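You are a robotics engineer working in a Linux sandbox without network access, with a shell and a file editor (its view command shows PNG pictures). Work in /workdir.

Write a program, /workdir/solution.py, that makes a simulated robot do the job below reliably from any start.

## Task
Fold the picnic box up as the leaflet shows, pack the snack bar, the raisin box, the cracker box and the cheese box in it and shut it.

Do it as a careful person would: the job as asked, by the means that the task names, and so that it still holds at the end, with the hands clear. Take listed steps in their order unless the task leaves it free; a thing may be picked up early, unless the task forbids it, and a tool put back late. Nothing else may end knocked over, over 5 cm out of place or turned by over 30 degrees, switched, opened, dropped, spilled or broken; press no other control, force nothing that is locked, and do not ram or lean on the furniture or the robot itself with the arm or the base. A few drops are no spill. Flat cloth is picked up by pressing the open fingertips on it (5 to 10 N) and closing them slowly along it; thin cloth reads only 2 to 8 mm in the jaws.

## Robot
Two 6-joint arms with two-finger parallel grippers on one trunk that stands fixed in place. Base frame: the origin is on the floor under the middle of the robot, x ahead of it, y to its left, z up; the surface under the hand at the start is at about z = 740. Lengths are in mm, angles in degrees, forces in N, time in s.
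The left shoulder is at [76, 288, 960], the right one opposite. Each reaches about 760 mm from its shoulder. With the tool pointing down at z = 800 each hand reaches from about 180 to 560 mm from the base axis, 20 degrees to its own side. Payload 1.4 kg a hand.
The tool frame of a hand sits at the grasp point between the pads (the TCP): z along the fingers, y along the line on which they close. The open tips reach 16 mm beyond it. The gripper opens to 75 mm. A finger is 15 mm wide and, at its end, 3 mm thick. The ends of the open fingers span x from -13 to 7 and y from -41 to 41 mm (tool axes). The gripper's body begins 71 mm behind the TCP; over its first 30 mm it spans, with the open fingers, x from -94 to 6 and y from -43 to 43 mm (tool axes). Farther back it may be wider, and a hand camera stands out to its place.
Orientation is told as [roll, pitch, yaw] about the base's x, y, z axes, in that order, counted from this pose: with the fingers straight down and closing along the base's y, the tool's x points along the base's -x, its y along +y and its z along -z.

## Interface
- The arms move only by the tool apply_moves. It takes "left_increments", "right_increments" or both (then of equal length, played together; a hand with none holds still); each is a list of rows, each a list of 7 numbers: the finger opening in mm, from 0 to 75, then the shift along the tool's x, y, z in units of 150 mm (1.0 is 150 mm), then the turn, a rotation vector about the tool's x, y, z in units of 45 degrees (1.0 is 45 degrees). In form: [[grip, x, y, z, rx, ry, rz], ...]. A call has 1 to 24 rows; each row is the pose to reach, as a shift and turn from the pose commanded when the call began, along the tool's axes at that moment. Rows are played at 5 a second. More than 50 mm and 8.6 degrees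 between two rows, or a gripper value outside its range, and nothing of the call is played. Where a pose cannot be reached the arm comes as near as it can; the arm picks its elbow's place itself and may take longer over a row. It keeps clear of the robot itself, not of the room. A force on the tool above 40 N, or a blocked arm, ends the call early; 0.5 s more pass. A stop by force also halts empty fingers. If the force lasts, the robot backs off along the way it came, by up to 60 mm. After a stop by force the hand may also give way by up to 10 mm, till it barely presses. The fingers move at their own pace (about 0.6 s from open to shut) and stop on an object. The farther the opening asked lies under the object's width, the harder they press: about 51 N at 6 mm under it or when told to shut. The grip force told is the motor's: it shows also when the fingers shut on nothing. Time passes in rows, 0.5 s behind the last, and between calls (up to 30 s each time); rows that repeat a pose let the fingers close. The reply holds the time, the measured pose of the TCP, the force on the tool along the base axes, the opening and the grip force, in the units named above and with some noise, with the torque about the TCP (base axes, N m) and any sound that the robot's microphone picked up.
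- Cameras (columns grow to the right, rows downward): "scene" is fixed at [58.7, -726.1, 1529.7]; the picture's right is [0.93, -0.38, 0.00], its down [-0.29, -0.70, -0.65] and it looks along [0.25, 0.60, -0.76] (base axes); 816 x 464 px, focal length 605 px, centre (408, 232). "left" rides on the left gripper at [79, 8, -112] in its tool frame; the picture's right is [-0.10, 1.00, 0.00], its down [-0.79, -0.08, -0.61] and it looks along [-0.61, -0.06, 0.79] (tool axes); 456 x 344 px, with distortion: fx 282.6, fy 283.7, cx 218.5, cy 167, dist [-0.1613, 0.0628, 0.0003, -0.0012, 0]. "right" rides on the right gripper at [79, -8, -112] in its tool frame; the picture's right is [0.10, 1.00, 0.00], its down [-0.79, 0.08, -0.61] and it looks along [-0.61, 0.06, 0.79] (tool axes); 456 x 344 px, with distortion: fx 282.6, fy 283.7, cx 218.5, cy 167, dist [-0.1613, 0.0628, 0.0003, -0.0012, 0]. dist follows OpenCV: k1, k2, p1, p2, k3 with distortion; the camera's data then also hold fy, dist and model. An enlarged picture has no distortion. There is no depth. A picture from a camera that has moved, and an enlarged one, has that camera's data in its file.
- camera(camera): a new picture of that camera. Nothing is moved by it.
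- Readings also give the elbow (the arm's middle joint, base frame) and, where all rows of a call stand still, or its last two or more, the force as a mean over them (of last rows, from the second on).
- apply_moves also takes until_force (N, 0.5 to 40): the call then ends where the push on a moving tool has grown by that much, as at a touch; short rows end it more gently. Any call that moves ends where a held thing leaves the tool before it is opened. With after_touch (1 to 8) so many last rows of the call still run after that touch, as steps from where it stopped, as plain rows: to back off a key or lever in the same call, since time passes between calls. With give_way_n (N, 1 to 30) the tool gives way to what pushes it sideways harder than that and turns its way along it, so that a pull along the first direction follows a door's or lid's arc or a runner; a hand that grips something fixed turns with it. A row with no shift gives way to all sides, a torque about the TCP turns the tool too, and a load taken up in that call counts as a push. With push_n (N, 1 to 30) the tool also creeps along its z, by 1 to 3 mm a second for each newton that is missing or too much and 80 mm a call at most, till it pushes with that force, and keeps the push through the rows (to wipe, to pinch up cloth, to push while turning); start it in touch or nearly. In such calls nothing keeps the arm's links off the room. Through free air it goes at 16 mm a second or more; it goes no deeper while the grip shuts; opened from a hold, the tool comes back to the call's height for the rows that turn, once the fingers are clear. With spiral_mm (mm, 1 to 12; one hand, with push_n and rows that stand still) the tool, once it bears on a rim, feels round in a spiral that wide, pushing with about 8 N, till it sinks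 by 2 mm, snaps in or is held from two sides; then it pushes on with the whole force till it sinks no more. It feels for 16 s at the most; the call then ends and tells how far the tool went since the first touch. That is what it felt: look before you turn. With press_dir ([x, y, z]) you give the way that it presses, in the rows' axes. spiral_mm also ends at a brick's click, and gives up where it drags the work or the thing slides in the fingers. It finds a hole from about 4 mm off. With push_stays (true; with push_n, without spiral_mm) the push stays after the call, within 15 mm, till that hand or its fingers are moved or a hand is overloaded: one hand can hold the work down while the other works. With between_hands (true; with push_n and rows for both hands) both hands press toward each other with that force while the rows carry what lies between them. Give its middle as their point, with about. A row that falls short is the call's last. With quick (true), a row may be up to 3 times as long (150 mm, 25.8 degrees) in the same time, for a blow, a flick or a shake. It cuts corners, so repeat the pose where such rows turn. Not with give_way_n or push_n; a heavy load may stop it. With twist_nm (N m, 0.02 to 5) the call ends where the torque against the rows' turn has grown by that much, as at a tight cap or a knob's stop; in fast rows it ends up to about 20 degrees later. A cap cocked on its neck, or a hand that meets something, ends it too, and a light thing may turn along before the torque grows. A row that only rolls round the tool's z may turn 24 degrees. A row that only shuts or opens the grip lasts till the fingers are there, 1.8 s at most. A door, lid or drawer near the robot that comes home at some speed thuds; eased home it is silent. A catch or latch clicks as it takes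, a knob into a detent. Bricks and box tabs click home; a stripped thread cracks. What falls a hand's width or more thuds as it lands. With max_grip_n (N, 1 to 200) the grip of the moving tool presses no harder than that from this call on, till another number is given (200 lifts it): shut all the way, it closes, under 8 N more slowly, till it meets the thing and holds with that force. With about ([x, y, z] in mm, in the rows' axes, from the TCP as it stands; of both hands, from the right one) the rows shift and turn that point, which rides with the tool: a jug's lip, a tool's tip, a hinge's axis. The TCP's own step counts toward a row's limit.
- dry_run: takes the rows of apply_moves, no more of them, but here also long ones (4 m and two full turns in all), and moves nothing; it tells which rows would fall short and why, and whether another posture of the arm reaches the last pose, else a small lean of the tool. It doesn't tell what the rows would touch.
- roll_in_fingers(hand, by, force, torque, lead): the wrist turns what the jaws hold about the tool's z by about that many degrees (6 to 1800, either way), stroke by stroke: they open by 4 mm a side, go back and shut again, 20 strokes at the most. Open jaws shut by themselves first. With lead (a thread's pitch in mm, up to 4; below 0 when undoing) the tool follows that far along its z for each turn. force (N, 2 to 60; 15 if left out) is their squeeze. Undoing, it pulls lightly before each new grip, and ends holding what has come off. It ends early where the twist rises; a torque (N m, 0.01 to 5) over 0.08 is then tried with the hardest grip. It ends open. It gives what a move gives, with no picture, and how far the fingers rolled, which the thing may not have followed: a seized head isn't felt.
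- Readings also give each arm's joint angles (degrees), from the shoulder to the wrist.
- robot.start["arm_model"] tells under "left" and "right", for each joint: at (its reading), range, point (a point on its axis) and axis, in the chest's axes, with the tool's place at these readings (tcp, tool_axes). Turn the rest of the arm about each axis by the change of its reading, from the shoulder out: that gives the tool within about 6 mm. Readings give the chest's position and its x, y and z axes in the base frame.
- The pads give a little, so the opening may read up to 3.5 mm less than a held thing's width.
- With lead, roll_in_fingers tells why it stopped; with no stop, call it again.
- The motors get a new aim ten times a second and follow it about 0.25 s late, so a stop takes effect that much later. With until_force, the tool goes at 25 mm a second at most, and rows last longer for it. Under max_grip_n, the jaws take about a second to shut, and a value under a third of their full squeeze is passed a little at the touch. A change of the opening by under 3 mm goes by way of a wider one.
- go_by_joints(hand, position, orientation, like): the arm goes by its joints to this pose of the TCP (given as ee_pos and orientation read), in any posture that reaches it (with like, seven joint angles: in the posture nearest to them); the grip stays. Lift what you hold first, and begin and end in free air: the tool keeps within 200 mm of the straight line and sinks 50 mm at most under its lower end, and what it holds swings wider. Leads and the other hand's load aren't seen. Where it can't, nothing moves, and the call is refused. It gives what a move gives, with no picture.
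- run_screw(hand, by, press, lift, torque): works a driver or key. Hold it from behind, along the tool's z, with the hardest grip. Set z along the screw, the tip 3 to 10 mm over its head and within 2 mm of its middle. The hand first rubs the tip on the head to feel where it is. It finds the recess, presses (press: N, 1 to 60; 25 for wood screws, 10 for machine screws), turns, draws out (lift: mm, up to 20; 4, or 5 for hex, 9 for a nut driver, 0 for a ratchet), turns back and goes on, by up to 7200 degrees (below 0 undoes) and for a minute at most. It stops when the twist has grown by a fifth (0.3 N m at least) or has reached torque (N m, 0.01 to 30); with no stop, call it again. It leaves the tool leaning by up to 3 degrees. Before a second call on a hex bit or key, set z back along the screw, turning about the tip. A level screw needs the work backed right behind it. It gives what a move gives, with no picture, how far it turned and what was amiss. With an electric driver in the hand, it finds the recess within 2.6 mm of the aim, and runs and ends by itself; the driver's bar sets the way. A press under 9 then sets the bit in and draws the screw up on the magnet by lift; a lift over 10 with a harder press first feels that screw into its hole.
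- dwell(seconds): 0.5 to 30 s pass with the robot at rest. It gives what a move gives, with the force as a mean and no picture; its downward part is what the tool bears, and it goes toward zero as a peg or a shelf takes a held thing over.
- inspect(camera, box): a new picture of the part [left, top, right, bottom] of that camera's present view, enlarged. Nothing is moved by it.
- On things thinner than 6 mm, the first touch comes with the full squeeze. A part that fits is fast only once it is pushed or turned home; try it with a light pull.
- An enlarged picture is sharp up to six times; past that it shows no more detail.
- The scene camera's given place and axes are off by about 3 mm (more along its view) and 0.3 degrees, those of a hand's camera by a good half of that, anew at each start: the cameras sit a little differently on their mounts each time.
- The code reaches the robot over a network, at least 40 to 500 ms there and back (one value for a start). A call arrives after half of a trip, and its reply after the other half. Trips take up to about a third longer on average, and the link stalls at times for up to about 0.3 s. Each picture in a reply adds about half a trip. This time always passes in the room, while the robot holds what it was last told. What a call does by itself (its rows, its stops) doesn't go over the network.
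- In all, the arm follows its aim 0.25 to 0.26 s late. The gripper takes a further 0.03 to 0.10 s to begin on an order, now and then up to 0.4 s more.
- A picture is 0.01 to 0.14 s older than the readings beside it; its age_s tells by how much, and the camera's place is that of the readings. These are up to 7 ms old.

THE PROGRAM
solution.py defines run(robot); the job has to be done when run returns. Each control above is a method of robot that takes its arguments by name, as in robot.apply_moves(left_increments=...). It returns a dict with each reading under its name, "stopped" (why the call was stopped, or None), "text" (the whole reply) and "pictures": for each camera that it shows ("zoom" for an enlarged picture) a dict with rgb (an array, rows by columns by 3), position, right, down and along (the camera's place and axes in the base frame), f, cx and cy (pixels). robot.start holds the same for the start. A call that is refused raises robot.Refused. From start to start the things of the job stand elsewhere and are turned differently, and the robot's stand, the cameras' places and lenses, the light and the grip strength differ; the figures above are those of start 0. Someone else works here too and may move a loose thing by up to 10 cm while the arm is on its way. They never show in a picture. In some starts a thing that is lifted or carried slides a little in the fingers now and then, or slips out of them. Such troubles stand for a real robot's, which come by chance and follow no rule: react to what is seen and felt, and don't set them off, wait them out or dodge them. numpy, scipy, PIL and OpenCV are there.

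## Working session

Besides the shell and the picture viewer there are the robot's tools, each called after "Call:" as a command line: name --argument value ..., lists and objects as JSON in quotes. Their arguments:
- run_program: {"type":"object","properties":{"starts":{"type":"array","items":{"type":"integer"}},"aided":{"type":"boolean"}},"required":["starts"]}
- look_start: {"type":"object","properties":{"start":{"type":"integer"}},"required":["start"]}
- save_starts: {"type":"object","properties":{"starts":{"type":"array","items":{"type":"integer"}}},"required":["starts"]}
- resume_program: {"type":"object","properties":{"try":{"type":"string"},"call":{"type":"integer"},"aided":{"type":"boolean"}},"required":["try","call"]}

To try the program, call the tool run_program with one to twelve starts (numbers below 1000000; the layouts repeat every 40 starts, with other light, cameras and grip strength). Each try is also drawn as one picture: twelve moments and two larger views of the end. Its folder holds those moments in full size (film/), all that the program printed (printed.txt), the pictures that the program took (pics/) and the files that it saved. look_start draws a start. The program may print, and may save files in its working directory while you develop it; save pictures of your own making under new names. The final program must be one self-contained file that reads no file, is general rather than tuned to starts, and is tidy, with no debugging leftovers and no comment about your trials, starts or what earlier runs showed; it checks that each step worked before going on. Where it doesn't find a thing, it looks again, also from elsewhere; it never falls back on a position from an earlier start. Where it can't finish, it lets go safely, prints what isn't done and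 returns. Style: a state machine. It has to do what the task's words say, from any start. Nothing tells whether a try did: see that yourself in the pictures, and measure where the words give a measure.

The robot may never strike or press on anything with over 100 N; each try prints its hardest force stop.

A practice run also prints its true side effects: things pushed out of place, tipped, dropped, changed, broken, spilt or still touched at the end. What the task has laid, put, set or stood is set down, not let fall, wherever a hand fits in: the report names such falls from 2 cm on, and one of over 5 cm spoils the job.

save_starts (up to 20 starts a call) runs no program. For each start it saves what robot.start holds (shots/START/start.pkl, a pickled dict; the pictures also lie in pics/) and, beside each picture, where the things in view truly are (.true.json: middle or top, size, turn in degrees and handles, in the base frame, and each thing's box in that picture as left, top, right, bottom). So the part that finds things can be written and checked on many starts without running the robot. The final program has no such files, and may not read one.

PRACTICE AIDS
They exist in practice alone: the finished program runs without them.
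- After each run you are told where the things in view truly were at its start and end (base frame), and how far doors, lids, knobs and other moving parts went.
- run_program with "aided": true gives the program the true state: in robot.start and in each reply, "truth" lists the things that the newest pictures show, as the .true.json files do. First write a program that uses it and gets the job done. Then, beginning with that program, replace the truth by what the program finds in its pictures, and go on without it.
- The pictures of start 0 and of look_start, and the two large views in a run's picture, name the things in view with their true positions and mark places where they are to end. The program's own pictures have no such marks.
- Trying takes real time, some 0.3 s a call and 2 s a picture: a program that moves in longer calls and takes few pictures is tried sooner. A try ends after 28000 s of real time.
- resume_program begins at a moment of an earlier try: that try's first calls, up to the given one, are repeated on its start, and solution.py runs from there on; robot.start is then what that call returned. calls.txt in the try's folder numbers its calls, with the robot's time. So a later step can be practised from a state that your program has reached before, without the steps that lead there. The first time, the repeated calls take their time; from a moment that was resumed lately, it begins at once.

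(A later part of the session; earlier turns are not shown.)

```bash
cd /workdir; ls; ls src tmp; wc -l src/*.py
```

```text
mk.py
pics
runs
shots
solution.py
src
start0
tmp
src:
base.py
dev.py
e1.py
exp.py
exp0.py
geo.py
hand.py
job.py
model.py
rig.py
snack.py
view.py

tmp:
a1.py
cal.pkl
chk.py
f2.py
f3.py
f4.py
fake.py
g1.py
job_049.py
job_old1.py
job_old2.py
k1.py
k2.py
k3.py
k4.py
k5.py
k6.py
ko.py
l1.py
l2.py
l3.py
lg.py
m1.png
m2.png
mean.npy
mm.py
mont.py
near.py
o1.txt
o2.txt
p1.py
rect.py
s1.py
t1.py
t2.py
t3.py
t4.py
t5.py
t6.py
t7.py
t8.py
t9.py
tr.py
vis.py
zm.py
   89 src/base.py
   96 src/dev.py
   26 src/e1.py
   29 src/exp.py
   52 src/exp0.py
   50 src/geo.py
  140 src/hand.py
  691 src/job.py
  110 src/model.py
  180 src/rig.py
   34 src/snack.py
  207 src/view.py
 1704 total
```

```bash
cd /workdir; cat src/job.py
```

```text
def tool_axes(box, side, out, front=0.0, camera=180.0):
    """Tool axes for a hand whose wrist leans outward and toward the box's front by these angles.

    The camera lies toward the front at 180 degrees and outward at 90."""
    up = box.way(-np.tan(np.radians(front)), side * np.tan(np.radians(out)), 1)
    return axes(-up, box.way(np.cos(np.radians(camera)), side * np.sin(np.radians(camera)), 0))


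def tip_at(point, R, grip=0.0, finger=None):
    """The pose that puts the fingers' end at a point; with a direction for finger, the end of the finger on that side."""
    across = 0.0 if finger is None else np.sign(R[:, 1] @ finger) * grip / 2
    return Pose(point - R @ vec(-1.5, across, 16), R, grip)


def shifted(pose, shift):
    return pose._replace(p=pose.p + shift)


def pushing(pose, force):
    return pose._replace(push=force)


def bulge(R, normal, height):
    """How far the shut fingers stand out beyond their tip along a normal, up to this height above the tip."""
    corners = np.array([(x, y, 0) for x in (5.5, -5.5) for y in (-3, 3)]) @ R.T
    edges = np.array([(x, y, -1) for x in (0, -1) for y in (-0.15, 0.15)]) @ R.T
    return (np.vstack([corners, corners + edges * height / edges[:, 2:]]) @ normal).max()


def ear_axes(box, side, end, angle, fold):
    """For an ear of the back wall (end 1) or front wall (end -1): the ways up its hinge, out to its end, and of its folding."""
    radial, normal = box.way(end * cos(angle), 0, sin(angle)), box.way(-end * sin(angle), 0, cos(angle))
    outward = box.way(0, side, 0)
    return radial, cos(fold) * outward + sin(fold) * normal, cos(fold) * normal - sin(fold) * outward


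def square(turn):
    return 90 * round(turn / 90)


def blend(x, table):
    """The row of a table for this value of its first column."""
    table = np.array(table, float)
    return [np.interp(x, table[:, 0], column) for column in table.T[1:]]


class Job(Rig):
    """The state machine: each state is a method that returns the name of the next."""

    WORK_X = 400.0

    def __init__(self, robot):
        super().__init__(robot)
        self.worker = self.hands[0]

    def note(self, *words, **more):
        pass

    # ---- seeing

    def measure(self, views, *folds, reach=12.0):
        """Bring the box's pose and these folds up to date from pictures."""
        box = self.box.copy()
        for name in folds:
            tries = []
            for angle in self.box.folds.get(name, 0.0) + np.arange(-80, 41, 5.0):
                box.folds[name] = angle
                tries.append((sum(agreement(v, box) for v in views) - 2 * abs(angle - self.box.folds.get(name, 0.0)), angle))
            box.folds[name] = max(t for t in tries if t[1] > -6)[1]
        box, doubt, count = fit_box(views, box, folds, reach)
        self.note("measure", count, {k: round(v, 1) for k, v in doubt.items()}, views=views, box=box)
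        self.box = box

    def view_pose(self, hand, u, v, out, front, camera, distance):
        """A pose from which the hand's camera looks at a point of the table, given in the base's axes from the box's middle."""
        R = tool_axes(Box(0, 0, 0), hand.side, out, front, camera)
        eye = vec(self.box.x + u, self.box.y + hand.side * v, TABLE) - distance * R @ vec(-0.37, 0, 0.93)
        return Pose(eye - R @ hand.eye, R, 75.0)

    def survey(self):
        """Find the blank."""
        self.travel({hand: self.rest_pose(hand, 75.0) for hand in self.hands})
        scene = self.look(None)
        self.box = fit_box([scene], search_box([scene], Box(360, 0, 0), 200, 42)[0])[0]
        return "calibrate"

    def calibrate(self):
        """Look at the blank from several postures and learn the errors of both arms from it."""
        scene = self.look(None, False)
        sightings = [(None, None, scene, *place_camera(scene, self.box, vec(15, 15, 15, 2, 2, 2)))]
        for view in ((0, 90, 12, 0, 90, 330), (-60, 130, 20, 25, 110, 275), (10, 160, 5, 0, 140, 290),
                     (110, 130, 20, 0, 180, 260), (70, 110, 42, 0, 180, 295), (150, 120, 15, 30, 170, 280)):
            goals = {}
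            for hand in self.hands:
                for away in (0, 40, 80, 120):
                    pose = self.view_pose(hand, view[0] + away, *view[1:])
                    q = self.reach(hand, pose, 8)
                    if q is not None and (self.room(hand, q, 75)[[0, 2, 5]] > (75, 50, 30)).all():
                        goals[hand] = pose
                        break
            self.travel(goals)
            self.wait(0.5)
            for hand in goals:
                seen = self.look(hand, False)
                found = place_camera(seen, self.box, vec(15, 15, 15, 5, 5, 5))
                if found:
                    sightings.append((hand, hand.reading_of(seen), seen, *found))
        self.box, self.scene_error, worst = calibrate(sightings, self.hands, self.box)
        self.note("calibrated", len(sightings), worst)
        return "clear_table"

    # ---- moving snacks

    def ease(self, hand, pose):
        """The least of the margins that the arm has in this pose, in mm or degrees; below zero it won't do."""
        q = self.reach(hand, pose, 2)
        if q is None:
            return -99
        balls, room = hand.balls(q, pose.grip), self.room(hand, q, pose.grip)
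        body, fingers = balls[6:33], balls[33:]
        return min((body[:, 2] - body[:, 3]).min() - TABLE - 12, card_gaps(body, self.box).min() - 10, card_gaps(fingers, self.box).min() + 12,
                   room[2] - 42, room[4] - 1, room[5] - 20, np.minimum(q - hand.arm.lo, hand.arm.hi - q).min() - 2, (q[2] - hand.arm.lo[2]) / 5)

    def choose_grasp(self, snack, goals, turns, leans, shares):
        """The hand, the grasp and the goal that suit best for taking a snack to one of these goals, and how well."""
        hand = self.hands[int(snack.y < 0)]
        grasps = [(abs(turn - square(turn)) / 4 + snack.width(turn) / 15 + leans.index(lean) / 2 + 12 * abs(share), turn, lean, share * snack.width(turn + 90))
                  for turn in turns for lean in leans for share in shares if snack.width(turn) < 58]
        best = (-60, None, None, None)
        for cost, turn, lean, near in sorted(grasps):
            if 20 - cost <= best[0]:
                break
            take = min(12, self.ease(hand, snack.grasp(turn, lean, near, 32))) - cost
            for rank, goal in enumerate(goals):
                if take + 8 - rank / 10 <= best[0]:
                    break
                score = take + min(8, self.ease(hand, goal.grasp(square(turn), lean, near, 10))) - rank / 10
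                if score > best[0]:
                    best = (score, hand, (turn, lean, near), goal)
        return best

    def pick(self, hand, snack, grasp):
        pose = snack.grasp(*grasp, 32)
        above = shifted(pose, 22 * EZ - 35 * pose.R[:, 2])
        self.snacks[snack.name] = snack
        self.travel({hand: above})
        self.true_up(hand)
        del self.snacks[snack.name]
        self.move({hand: [shifted(pose, -20 * pose.R[:, 2]), pose]}, 11)
        self.set_grip(hand, 0, max_grip_n=6 if snack.name == "snack bar" else 14)
        self.note("picked", snack.name, grasp, self.reading[hand.name + "_opening"])
        pose = pose._replace(grip=0)
        held = snack.put(snack.x, snack.y, snack.yaw + grasp[0] - square(grasp[0]), snack.level).balls()
        hand.load = np.c_[(held[:, :3] - pose.p) @ pose.R, held[:, 3]]
        self.move({hand: [shifted(pose, 26 * EZ)]}, 13)

    def place(self, hand, goal, grasp, height):
        pose = goal.grasp(square(grasp[0]), *grasp[1:], 12)
        shut = pose._replace(grip=0)
        self.travel({hand: shifted(shut, height * EZ)})
        self.true_up(hand)
        self.move({hand: [shifted(shut, 10 * EZ), shifted(shut, 4 * EZ), shifted(shut, -1 * EZ)]}, 14)
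        self.note("placed", self.reading[hand.name + "_opening"])
        self.set_grip(hand, pose.grip, max_grip_n=200)
        hand.load = hand.load[:0]
        self.move({hand: [shifted(pose, (height + 30) * EZ)]}, 16)
        self.snacks[goal.name] = goal

    def park(self, snack):
        side = np.sign(snack.y)
        spots = [snack.put(x, side * 460, side * yaw + flip) for x in (500, 385, 440, 570, 320) for yaw in (15, -15, 45, -40) for flip in (0, 180)]
        others = [other.balls() for other in self.snacks.values()]
        spots = [spot for spot in spots if all(gap(spot.balls(), balls) > 40 for balls in others)]
        score, hand, grasp, goal = self.choose_grasp(snack, spots, [t + skew for t in (0, 90, 180, 270) for skew in (0, 20, -20)], (20, 35, 0, 47, -15, -28), (0, 0.25, -0.25))
        self.note("park", snack.name, score, grasp, vec(goal.x, goal.y, goal.yaw))
        self.worker = hand
        self.pick(hand, snack, grasp)
        self.place(hand, goal, grasp, 26)

    def clear_table(self):
        self.find_snacks()
        for name in sorted(self.snacks, key=lambda name: self.snacks[name].x):
            if np.abs(self.snacks[name].balls()[:, 1]).min() < 425:
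                self.park(self.snacks.pop(name))
        return "square_up"

    def pack(self):
        self.find_snacks()
        first, second = sorted(("cheese box", "cracker box"), key=lambda name: self.snacks[name].x)
        for name, u, v, turn, leans in (("snack bar", -27, 0, 90, (8,)), (first, 24, 0, 0, (40,)), (second, 24, -52, 0, (40,)), ("raisin box", 24, 52, 0, (40,))):
            snack = self.snacks.pop(name)
            slots = [snack.put(*self.box.at(u, v, 0)[:2], self.box.yaw + turn + flip, TABLE + BOARD) for flip in (0, 180)]
            score, hand, grasp, goal = self.choose_grasp(snack, slots, (0, 180, 20, -20, 160, 200), leans, (0.15 * (turn == 0),))
            self.note("pack", name, score, grasp)
            self.worker = hand
            self.travel({self.other(hand): self.rest_pose(self.other(hand))})
            self.pick(hand, snack, grasp)
            self.place(hand, goal, grasp, 80)
        return "first_wing"

    # ---- holding and sliding

    def hold_pose(self, hand, place, z, box=None):
        u, v, grip, out, front = place
        box = box or self.box
        R = tool_axes(box, hand.side, out, front, 90)
        return tip_at(box.at(u, hand.side * v, BOARD + z + abs(R[2, 1]) * grip / 2), R, grip)

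    def fits(self, hand, pose, box=None):
        """Whether the arm can take this pose, with its wrist clear of the box."""
        q = self.reach(hand, pose)
        return (q is not None and (self.room(hand, q, pose.grip)[[2, 5]] > (50, 20)).all()
                and card_gaps(hand.balls(q)[6:20], box or self.box).min() > 22)

    def hold(self, hand, place, beside=None, force=25.0):
        """Press the box to the table with the fingertips, while the other hand goes to a pose beside it."""
        while place[4] > -10 and not self.fits(hand, self.hold_pose(hand, place, 0)):
            place = (*place[:4], place[4] - 5)
        self.travel({hand: self.hold_pose(hand, place, 14), **({self.other(hand): beside} if beside else {})})
        self.true_up(hand)
        pose = self.hold_pose(hand, place, -1)
        self.move({hand: [pose, pushing(pose, -0.6 * force * EZ)]}, 4)
        self.move({hand: [pushing(pose, -np.clip(1.6 * force - self.force(hand)[2], 0, 1.4 * force) * EZ)]})

    def let_go(self, *hands):
        poses = {hand: pushing(hand.pose(), np.zeros(3)) for hand in hands}
        self.move({hand: [pose, shifted(pose, 18 * EZ)] for hand, pose in poses.items()}, 9)

    def touch(self, hand, pose):
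        """Set the fingers on the table, which is where they should be in this pose, and learn their true height from it."""
        self.move({hand: [shifted(pose, -2 * EZ), pushing(shifted(pose, -2 * EZ), -9 * EZ)]}, 4)
        off = (self.force(hand)[2] - 9) / 2.5 - 2
        hand.errors[8] -= off
        hand.goal = shifted(hand.pose(), -off * EZ)
        self.note("touch", off)

    def slide(self, x, y, yaw, places, near=18.0):
        """Slide the box over the table with a fingertip of each hand pressed on it."""
        def between(k):
            return Box(*(vec(self.box.x, self.box.y, self.box.yaw) * (1 - k) + vec(x, y, yaw) * k), self.box.folds)

        def pose(hand, place, k, z):
            return self.hold_pose(hand, (*place[:2], 0, 10, place[2]), z, between(k))

        for _ in range(4):
            if np.hypot(self.box.x - x, self.box.y - y) < near and abs(self.box.yaw - yaw) < near / 3.5:
                return
            chosen = {hand: next((p for p in places if all(self.fits(hand, pose(hand, p, k, 0), between(k)) for k in (0, 1))), None) for hand in self.hands}
            if None in chosen.values():
                raise Trouble("the box is out of reach")
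            self.travel({hand: pose(hand, p, 0, 14) for hand, p in chosen.items()})
            self.move({hand: [pose(hand, p, 0, -1), pushing(pose(hand, p, 0, -1), -10 * EZ)] for hand, p in chosen.items()}, 4)
            self.note("pressed")
            pull = {hand: pose(hand, p, 1, 0).p - pose(hand, p, 0, 0).p for hand, p in chosen.items()}
            self.move({hand: [pushing(pose(hand, p, k, -1), 11 * pull[hand] / (np.linalg.norm(pull[hand]) + 5) - 10 * EZ) for k in np.linspace(0, 1, 5)]
                       for hand, p in chosen.items()}, 7)
            self.note("slid")
            self.let_go(*self.hands)
            self.box = between(1)
            self.locate()
        raise Trouble("the box does not slide")

    def locate(self, *folds):
        """Look at the box from both sides."""
        goals = {}
        for hand in self.hands:
            poses = [self.view_pose(hand, u, v, 15, front, 100, 300) for u, v, front in ((-30, 110, 0), (-50, 130, 8), (-50, 150, 18), (-20, 200, 0))]
            goals[hand] = max(poses, key=lambda pose: min(45, *self.room(hand, self.reach(hand, pose, 999), 75)[1:3] - (0, 10)))
        self.travel(goals)
        views = [self.look(hand) for hand in self.hands]
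        self.box = search_box(views, self.box, 130, 36)[0]
        self.measure(views, *folds)

    def square_up(self):
        self.worker = self.hands[int(self.box.yaw < 0)]
        self.slide(np.clip(self.box.x + 15, 300, 345), -40 * self.worker.side, 18 * self.worker.side, ((0, 140, 0), (45, 140, 0), (-30, 140, 10), (100, 135, 0), (-40, 120, 25), (170, 110, 0)))
        return "raise_back"

    # ---- folding

    def edge_pose(self, hand, end, lift, gap=0.0, z=0.0, push=0.0, down=0.0):
        """One finger pad beside the free edge of a back ear (end 1) or front ear (end -1) that is lifted by so much."""
        point = self.box.at(end * 91, hand.side * (105 + np.sqrt(62.2 ** 2 - lift ** 2) + gap), lift + z + 0.3)
        pose = tip_at(point, tool_axes(self.box, hand.side, 4), 66.0, self.box.way(0, hand.side, 0))
        return pushing(pose, self.box.way(0, -hand.side * push, -lift / 62.2 * push - down))

    def pry(self, hand, end):
        """Lift the edge of a flat ear by the friction of one finger pad, far enough for it to stay off the table."""
< truncated lines 291-436 >
...local(told.p + 16 * told.R[:, 2])
        box.x, box.y = (felt.p + 16 * felt.R[:, 2] - box.way(grasp[0], self.rim_at, 0))[:2]
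        self.note("follow", vec(box.x, box.y, box.yaw))
        self.box = box

    def leave_rim(self, hand):
        pose = self.rim_pose(hand, self.front_rest)
        self.box.folds["front"] = self.front_rest
        self.move({hand: [pose]})
        self.set_grip(hand, 30)
        self.move({hand: [shifted(pose, -48 * pose.R[:, 2])._replace(grip=30)]})

    def ear_pose(self, hand, end, angle, force=0.0, clear=0.0):
        """The shut fingers behind an ear of the upright back wall (end 1) or front wall (end -1), with that ear at this angle."""
        lean = blend(angle, ((0, 55, 28, 88), (60, 50, 26, 84), (150, 47, 28, 75))) if end > 0 else blend(angle, ((0, 25, 0, 145), (40, 25, 3, 180), (90, 25, 12, 180)))
        R = tool_axes(self.box, hand.side, *lean)
        radial, along, normal = ear_axes(self.box, hand.side, end, self.box.folds["back" if end > 0 else "front"], angle)
        point = self.box.at(end * 66.5, hand.side * 105, BOARD / 2) + 36 * radial + 43 * along
        return pushing(tip_at(point - (bulge(R, normal, 13 if end > 0 else 19) + 1.5 + clear) * normal, R), force * normal)

    def fold_ears(self, hand):
        self.worker = hand
        for end, name in ((-1, " front ear"), (1, " back ear")):
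            first = self.ear_pose(hand, end, 0, 0, 10)
            beside = shifted(first, self.box.way(0, hand.side * 50, 25))
            if end < 0:
                self.take_rim(self.other(hand), beside)
            else:
                self.travel({hand: beside})
            self.move({hand: [first, self.ear_pose(hand, end, 0)]}, 14)
            for part in np.array_split(np.arange(8, 145, 8), 2):
                self.move({hand: [self.ear_pose(hand, end, a, min(a / 8, 3)) for a in part]})
                self.note("ear", part[-1])
            self.wait(3)
            self.note("creased")
            self.box.folds[hand.name + name] = 83
            last = self.ear_pose(hand, end, 70)
            self.move({hand: [self.ear_pose(hand, end, a) for a in (125, 105, 85, 70)] + [shifted(last, self.box.way(0, hand.side * 45, 35))]})
            self.note("ear in")

    def first_ears(self):
        self.fold_ears(self.hands[0])
        self.leave_rim(self.hands[1])
        return "second_ears"

    def second_ears(self):
        self.fold_ears(self.hands[1])
        return "first_side"

    def rise_pose(self, hand, angle, radius=None):
        """The shut fingers under a side wall that stands at this angle."""
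        radius = radius or np.interp(angle, (20, 50), (116, 108))
        normal = self.box.way(0, -hand.side * sin(angle), cos(angle))
        point = self.box.at(-22, hand.side * (108.2 + radius * cos(angle)), BOARD / 2 + radius * sin(angle)) - 4.5 * normal
        return pushing(tip_at(point, tool_axes(self.box, hand.side, *blend(angle, ((20, 50, 0), (70, 45, 14))))), np.clip(angle / 10 - 1, 0, 2) * normal)

    def roll_pose(self, hand, angle):
        """One finger on the inner wall, which is rolled over by this angle, the other outside the outer wall.

        It first presses close to the wall's top, so that the outer crease takes most of the fold and later drives the tabs in."""
        radius, top, lean, force = blend(angle, ((0, 42, 0, 45, 2.5), (30, 34, 27, 45, 4), (60, 24, 54, 45, 6), (90, 16, 82, 42, 9), (112, 16, 98, 36, 10),
                                                 (126, 31, 98, 22, 6), (140, 45, 98, 8, 3), (155, 52, 95, 2, 1), (166, 52, 82, 0, 0), (180, 52, 72, 0, 0)))
        way, normal = vec(-sin(angle), cos(angle)), vec(-cos(angle), -sin(angle))
        inner = vec(108.2 - 6.9 * sin(top), 64.6 + 6.9 * cos(top)) + radius * way - np.interp(angle, (0, 90), (4.5, 1.5)) * normal
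        grip = (110.5 - inner[0]) / cos(lean) if angle >= 105 else np.interp(angle, (5, 40, 105), (0, 55, 33))
        pose = tip_at(self.box.at(-22, hand.side * inner[0], inner[1]), tool_axes(self.box, hand.side, lean, 17), grip, self.box.way(0, -hand.side, 0))
        return pushing(pose, force * self.box.way(0, hand.side * normal[0], normal[1]))

    def fold_side(self, hand):
        self.worker, holder = hand, self.other(hand)
        angle, lift = (84, 30) if hand.side < 0 else (88, 24)
        outside = self.rise_pose(hand, 4, 155)
        self.travel({hand: shifted(outside, 25 * EZ)})
        self.measure([self.look(hand)])
        self.move({hand: [self.rise_pose(hand, 4, 150)], holder: [self.rim_pose(holder, angle, lift=lift)]}, 8)
        self.note("lifted")
        self.move({hand: [self.rise_pose(hand, 4.5, 120), self.rise_pose(hand, 12, 120)]}, 10)
        self.note("in")
        self.move({hand: [self.rise_pose(hand, a, 120) for a in (13, 14, 15)],
                   holder: [self.rim_pose(holder, angle, lift=6), self.rim_pose(holder, angle), self.rim_pose(holder, angle, down=10)]}, 6)
        self.note("under")
        self.follow_rim(holder)
        self.move({hand: [self.rise_pose(hand, 16)], holder: [self.rim_pose(holder, angle, down=10)]})
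        self.move({hand: [self.rise_pose(hand, a) for a in np.arange(18, 55, 6)]})
        self.note("half")
        self.move({hand: [self.rise_pose(hand, a) for a in np.arange(60, 91, 6)]})
        self.follow_rim(holder)
        self.box.folds["front"] = 88
        self.move({hand: [self.rise_pose(hand, 90)], holder: [self.rim_pose(holder, 88, down=12)]})
        self.note("upright")
        return "roll_side"

    def seat_tabs(self, hand):
        """Squeeze the rolled wall shut, ease the grip so that its tabs sink into their slots, and press them home; True if they click."""
        home, self.clicks = self.roll_pose(hand, 180)._replace(grip=0), 0
        self.move({hand: [pushing(self.roll_pose(hand, a), 3 * EZ)._replace(grip=0) for a in (162, 171, 180)] + [shifted(home, 3 * EZ)] * 4})
        felt = self.felt_pose(hand)
        middle = self.box.local(felt.p + felt.R @ vec(-1.5, 0, 16))[1]
        home = tip_at(self.box.at(-22, middle, 15), rot(self.box.way(hand.side, 0, 0), 1.5) @ felt.R)
        self.note("squeezed", middle, np.degrees(logm(felt.R @ self.roll_pose(hand, 180).R.T)))
        for opening in (8.5, 7.3, 9.2):
            self.tab(hand)
            self.move({hand: [pushing(shifted(home, (3 - 8 * k) * EZ), self.box.way(0, 1.5 * hand.side, -k * (78 - 8 * opening)))._replace(grip=opening)
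                              for k in np.linspace(0, 1, 10)]})
            self.tab(hand)
            if self.clicks:
                break
            self.move({hand: [home._replace(grip=13), shifted(home, 4 * EZ)._replace(grip=13)] + [shifted(home, 3 * EZ)] * 4})
        top = tip_at(self.box.at(-17, middle - 3 * hand.side, 67), tool_axes(self.box, hand.side, 0, 17), 4)
        self.move({hand: [home._replace(grip=18), shifted(home, 66 * EZ)._replace(grip=18), shifted(top, 12 * EZ), shifted(top, 12 * EZ)]}, 16, 8)
        self.true_up(hand)
        self.move({hand: [top, pushing(top, self.box.way(0, -hand.side, -24))]}, 5)
        self.note("pressed")
        self.tab(hand)
        self.move({hand: [top, shifted(top, 30 * EZ)]}, 14)
        return self.clicks > 0

    def roll_side(self):
        hand, holder = self.worker, self.other(self.worker)
        self.move({hand: [self.roll_pose(hand, a) for a in range(6, 115, 6)]})
        self.wait(2)
        self.note("held")
        self.move({hand: [self.roll_pose(hand, a) for a in range(120, 157, 6)]})
        self.tab(hand)
        if not self.seat_tabs(hand):
            raise Trouble("the tabs do not click")
        self.box.folds.update({hand.name + name: 90 for name in (" outer", " top", " inner", " front ear", " back ear")})
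        self.note("rolled")
        self.follow_rim(holder)
        self.front_rest = 88
        self.leave_rim(holder)
        self.box.folds["back"] = 86
        return "second_side" if hand.side < 0 else "pack"

    def first_side(self):
        return self.fold_side(self.hands[1])

    def second_side(self):
        self.take_rim(self.hands[1], shifted(self.rise_pose(self.hands[0], 4, 155), 25 * EZ))
        return self.fold_side(self.hands[0])

    # ---- the lid

    def tuck_pose(self, hand, lid, tuck, grip=0.0, down=0.0):
        """The fingers astride the end of the tuck flap, with the lid and the flap at these angles."""
        point, R = self.box.folded({"lid": lid, "tuck": tuck}).on("tuck", 293, hand.side * 62)
        radial, outward = R[:, 0], hand.side * R[:, 1]
        return pushing(tip_at(point, axes(-cos(55) * radial - sin(55) * outward, outward), grip), -down * EZ)

    def wing_pose(self, hand, angle, clear=0.0):
        """One finger on the outside of a wing that is folded by this angle, the other behind the lid."""
        hinge, R = self.box.on("lid", 211, hand.side * 96.5)
        up, outward, inside = R[:, 0], hand.side * R[:, 1], R[:, 2]
        normal = cos(angle) * inside - sin(angle) * outward
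        point = hinge + 42 * (cos(angle) * outward + sin(angle) * inside) - (1.5 + 3 * max(cos(angle), 0) + 2 * sin(angle) + clear) * normal
        grip = (point - hinge) @ inside + np.interp(angle, (90, 125), (6, 1.5)) if angle > 90 else 48
        pose = tip_at(point, axes(-cos(25) * outward - sin(25) * up, -up), grip, inside)
        return pushing(pose, np.interp(angle, (0, 20, 100, 140), (0, 3, 3, 0)) * normal)

    def fold_wing(self, hand):
        self.worker, holder = hand, self.other(hand)
        folds = self.box.folds
        astride = self.tuck_pose(holder, folds.get("lid", 0), folds.get("tuck", 0), 64)
        first = self.wing_pose(hand, 0, 22)
        self.travel({holder: shifted(astride, -50 * astride.R[:, 2]), hand: shifted(first, -45 * first.R[:, 2])})
        self.move({holder: [astride]}, 14)
        self.set_grip(holder, 0)
        folds.update({"lid": 0, "tuck": 0})
        self.move({holder: [self.tuck_pose(holder, 0, 0, down=6)], hand: [first]})
        self.note("tuck held", self.reading[holder.name + "_opening"])
        for part in np.array_split(np.arange(0, 161, 8), 2):
            self.move({hand: [self.wing_pose(hand, a) for a in part]})
            self.note("wing", part[-1], self.reading[hand.name + "_opening"])
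        self.wait(3)
        self.note("creased")
        last = pushing(self.wing_pose(hand, 80), np.zeros(3))
        self.move({hand: [self.wing_pose(hand, a) for a in (140, 120, 100)] + [last, shifted(last, -45 * last.R[:, 2])]})
        folds[hand.name + " wing"] = 90
        self.note("wing in")

    def leave_tuck(self, hand, tuck):
        pose = self.tuck_pose(hand, 0, tuck, 40)
        self.move({hand: [pose._replace(grip=0)]})
        self.set_grip(hand, 40)
        self.move({hand: [shifted(pose, -55 * pose.R[:, 2])]})
        self.box.folds["tuck"] = tuck
        self.note("left tuck")

    def first_wing(self):
        self.fold_wing(self.hands[1])
        self.leave_tuck(self.hands[0], 0)
        return "second_wing"

    def second_wing(self):
        hand, holder = self.hands
        self.fold_wing(hand)
        self.travel({hand: self.rest_pose(hand)})
        self.worker = holder
        self.move({holder: [self.tuck_pose(holder, -a / 25, a, down=5) for a in range(10, 91, 10)] + [self.tuck_pose(holder, -4, 95, down=5)]})
        self.wait(3)
        self.note("tuck creased")
        self.move({holder: [self.tuck_pose(holder, 0, a, down=3) for a in (80, 65)]})
        self.leave_tuck(holder, 52)
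        return "shut_lid"

    def face_pose(self, hand, panel, radius, lid, tuck, force=0.0, clear=0.0, drag=0.0):
        """The shut fingers on the outside of a panel at this distance from its crease, with lid and tuck flap at these angles."""
        hinge, way = PANELS[panel][1:3]
        point, face = self.box.folded({"lid": lid, "tuck": tuck}).on(panel, *(hinge + radius * way)[:2], 0)
        lean = {"back": (45, -14), "front": (30, 41), "lid": (30, 10), "tuck": blend(lid + tuck, ((50, 36, 0), (170, 26, 28)))}[panel]
        R = tool_axes(self.box, hand.side, *lean, 90)
        corners = np.array([(x, y, 0) for x in (5.5, -5.5) for y in (-2.5, 2.5)]) @ R.T
        pose = tip_at(point - corners[(corners @ face[:, 2]).argmax()] - clear * face[:, 2], R)
        return pushing(pose, force * face[:, 2] + drag * face[:, 0])

    def shut_lid(self):
        hand, stop = self.worker, self.other(self.worker)

        def on_tuck(*args):
            return self.face_pose(hand, "tuck", *args)

        self.travel({hand: on_tuck(18, 0, 51, 0, 25)})
        self.move({hand: [on_tuck(18, 0, 51), on_tuck(18, 5, 58, 4)]}, 8)
        for part in ((10, 20, 30, 40), (50, 60, 70, 78)):
            self.move({hand: [on_tuck(18, a, 58, np.interp(a, (10, 50), (4, 2)), 0, np.interp(a, (30, 60), (0, 1))) for a in part]}, 12)
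            self.note("lowering", part[-1])
        self.wait(2)
        self.move({hand: [on_tuck(18, 65, 55), on_tuck(18, 50, 53), on_tuck(25, 42, 51, 0, 15)]}, 14)
        self.box.folds.update({"lid": 44, "tuck": 51})
        self.note("lowered")
        self.travel({stop: self.face_pose(stop, "back", 46, 0, 0, 0, 25), hand: self.face_pose(hand, "front", 52, 0, 0, 0, 14)})
        self.box.folds["back"] = 90
        self.move({stop: [self.face_pose(stop, "back", 46, 0, 0), self.face_pose(stop, "back", 46, 0, 0, 0, -4)],
                   hand: [self.face_pose(hand, "front", 52, 0, 0, 0, 5), self.face_pose(hand, "front", 52, 0, 0, 4)]}, 5)
        self.note("felt")
        felt, told = self.felt_pose(hand), hand.pose()
        self.box.x, self.box.y = self.box.at(self.box.local(felt.p + 16 * felt.R[:, 2])[0] - self.box.local(told.p + 16 * told.R[:, 2])[0], 0, 0)[:2]
        self.note("box", vec(self.box.x, self.box.y))
        self.move({hand: [self.face_pose(hand, "front", 60, 0, 0, 0, 22), tip_at(self.box.at(-108, 0, 175), on_tuck(0, 90, 60).R), on_tuck(34, 45, 51, 0, 22)]}, 25)
        self.true_up(hand)
        self.note("over")
        course = ((0, 34, 45, 51, 0), (1, 34, 50, 72, 2), (2, 34, 53, 92, 4), (3, 34, 55, 106, 5), (4, 34, 63, 106, 4), (5, 34, 72, 106, 4))
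        for k in range(6):
            self.move({hand: [on_tuck(*blend(max(0, k - part), course)) for part in (0.75, 0.5, 0.25, 0)]}, 10)
            self.note("tuck", k)
        self.move({hand: [on_tuck(30, 72, 95, 0, 10), on_tuck(0, 72, 95, 0, 25), self.face_pose(hand, "lid", 135, 72, 0, 0, 30), self.face_pose(hand, "lid", 112, 72, 0, 0, 15)]}, 12)
        self.note("free")
        self.move({hand: [self.face_pose(hand, "lid", 112, a, 0, force) for a, force in ((72, 1), (82, 4), (92, 10))]}, 6)
        self.wait(6)
        self.note("shut")
        self.move({hand: [self.face_pose(hand, "lid", 112, 90, 0, 0, clear) for clear in (0, 10, 70)], stop: [self.face_pose(stop, "back", 46, 0, 0, 0, clear) for clear in (0, 5, 30)]}, 12)
        self.note("off")
        self.wait(8)
        self.look(None)
        self.note("end")
        return "done"
```

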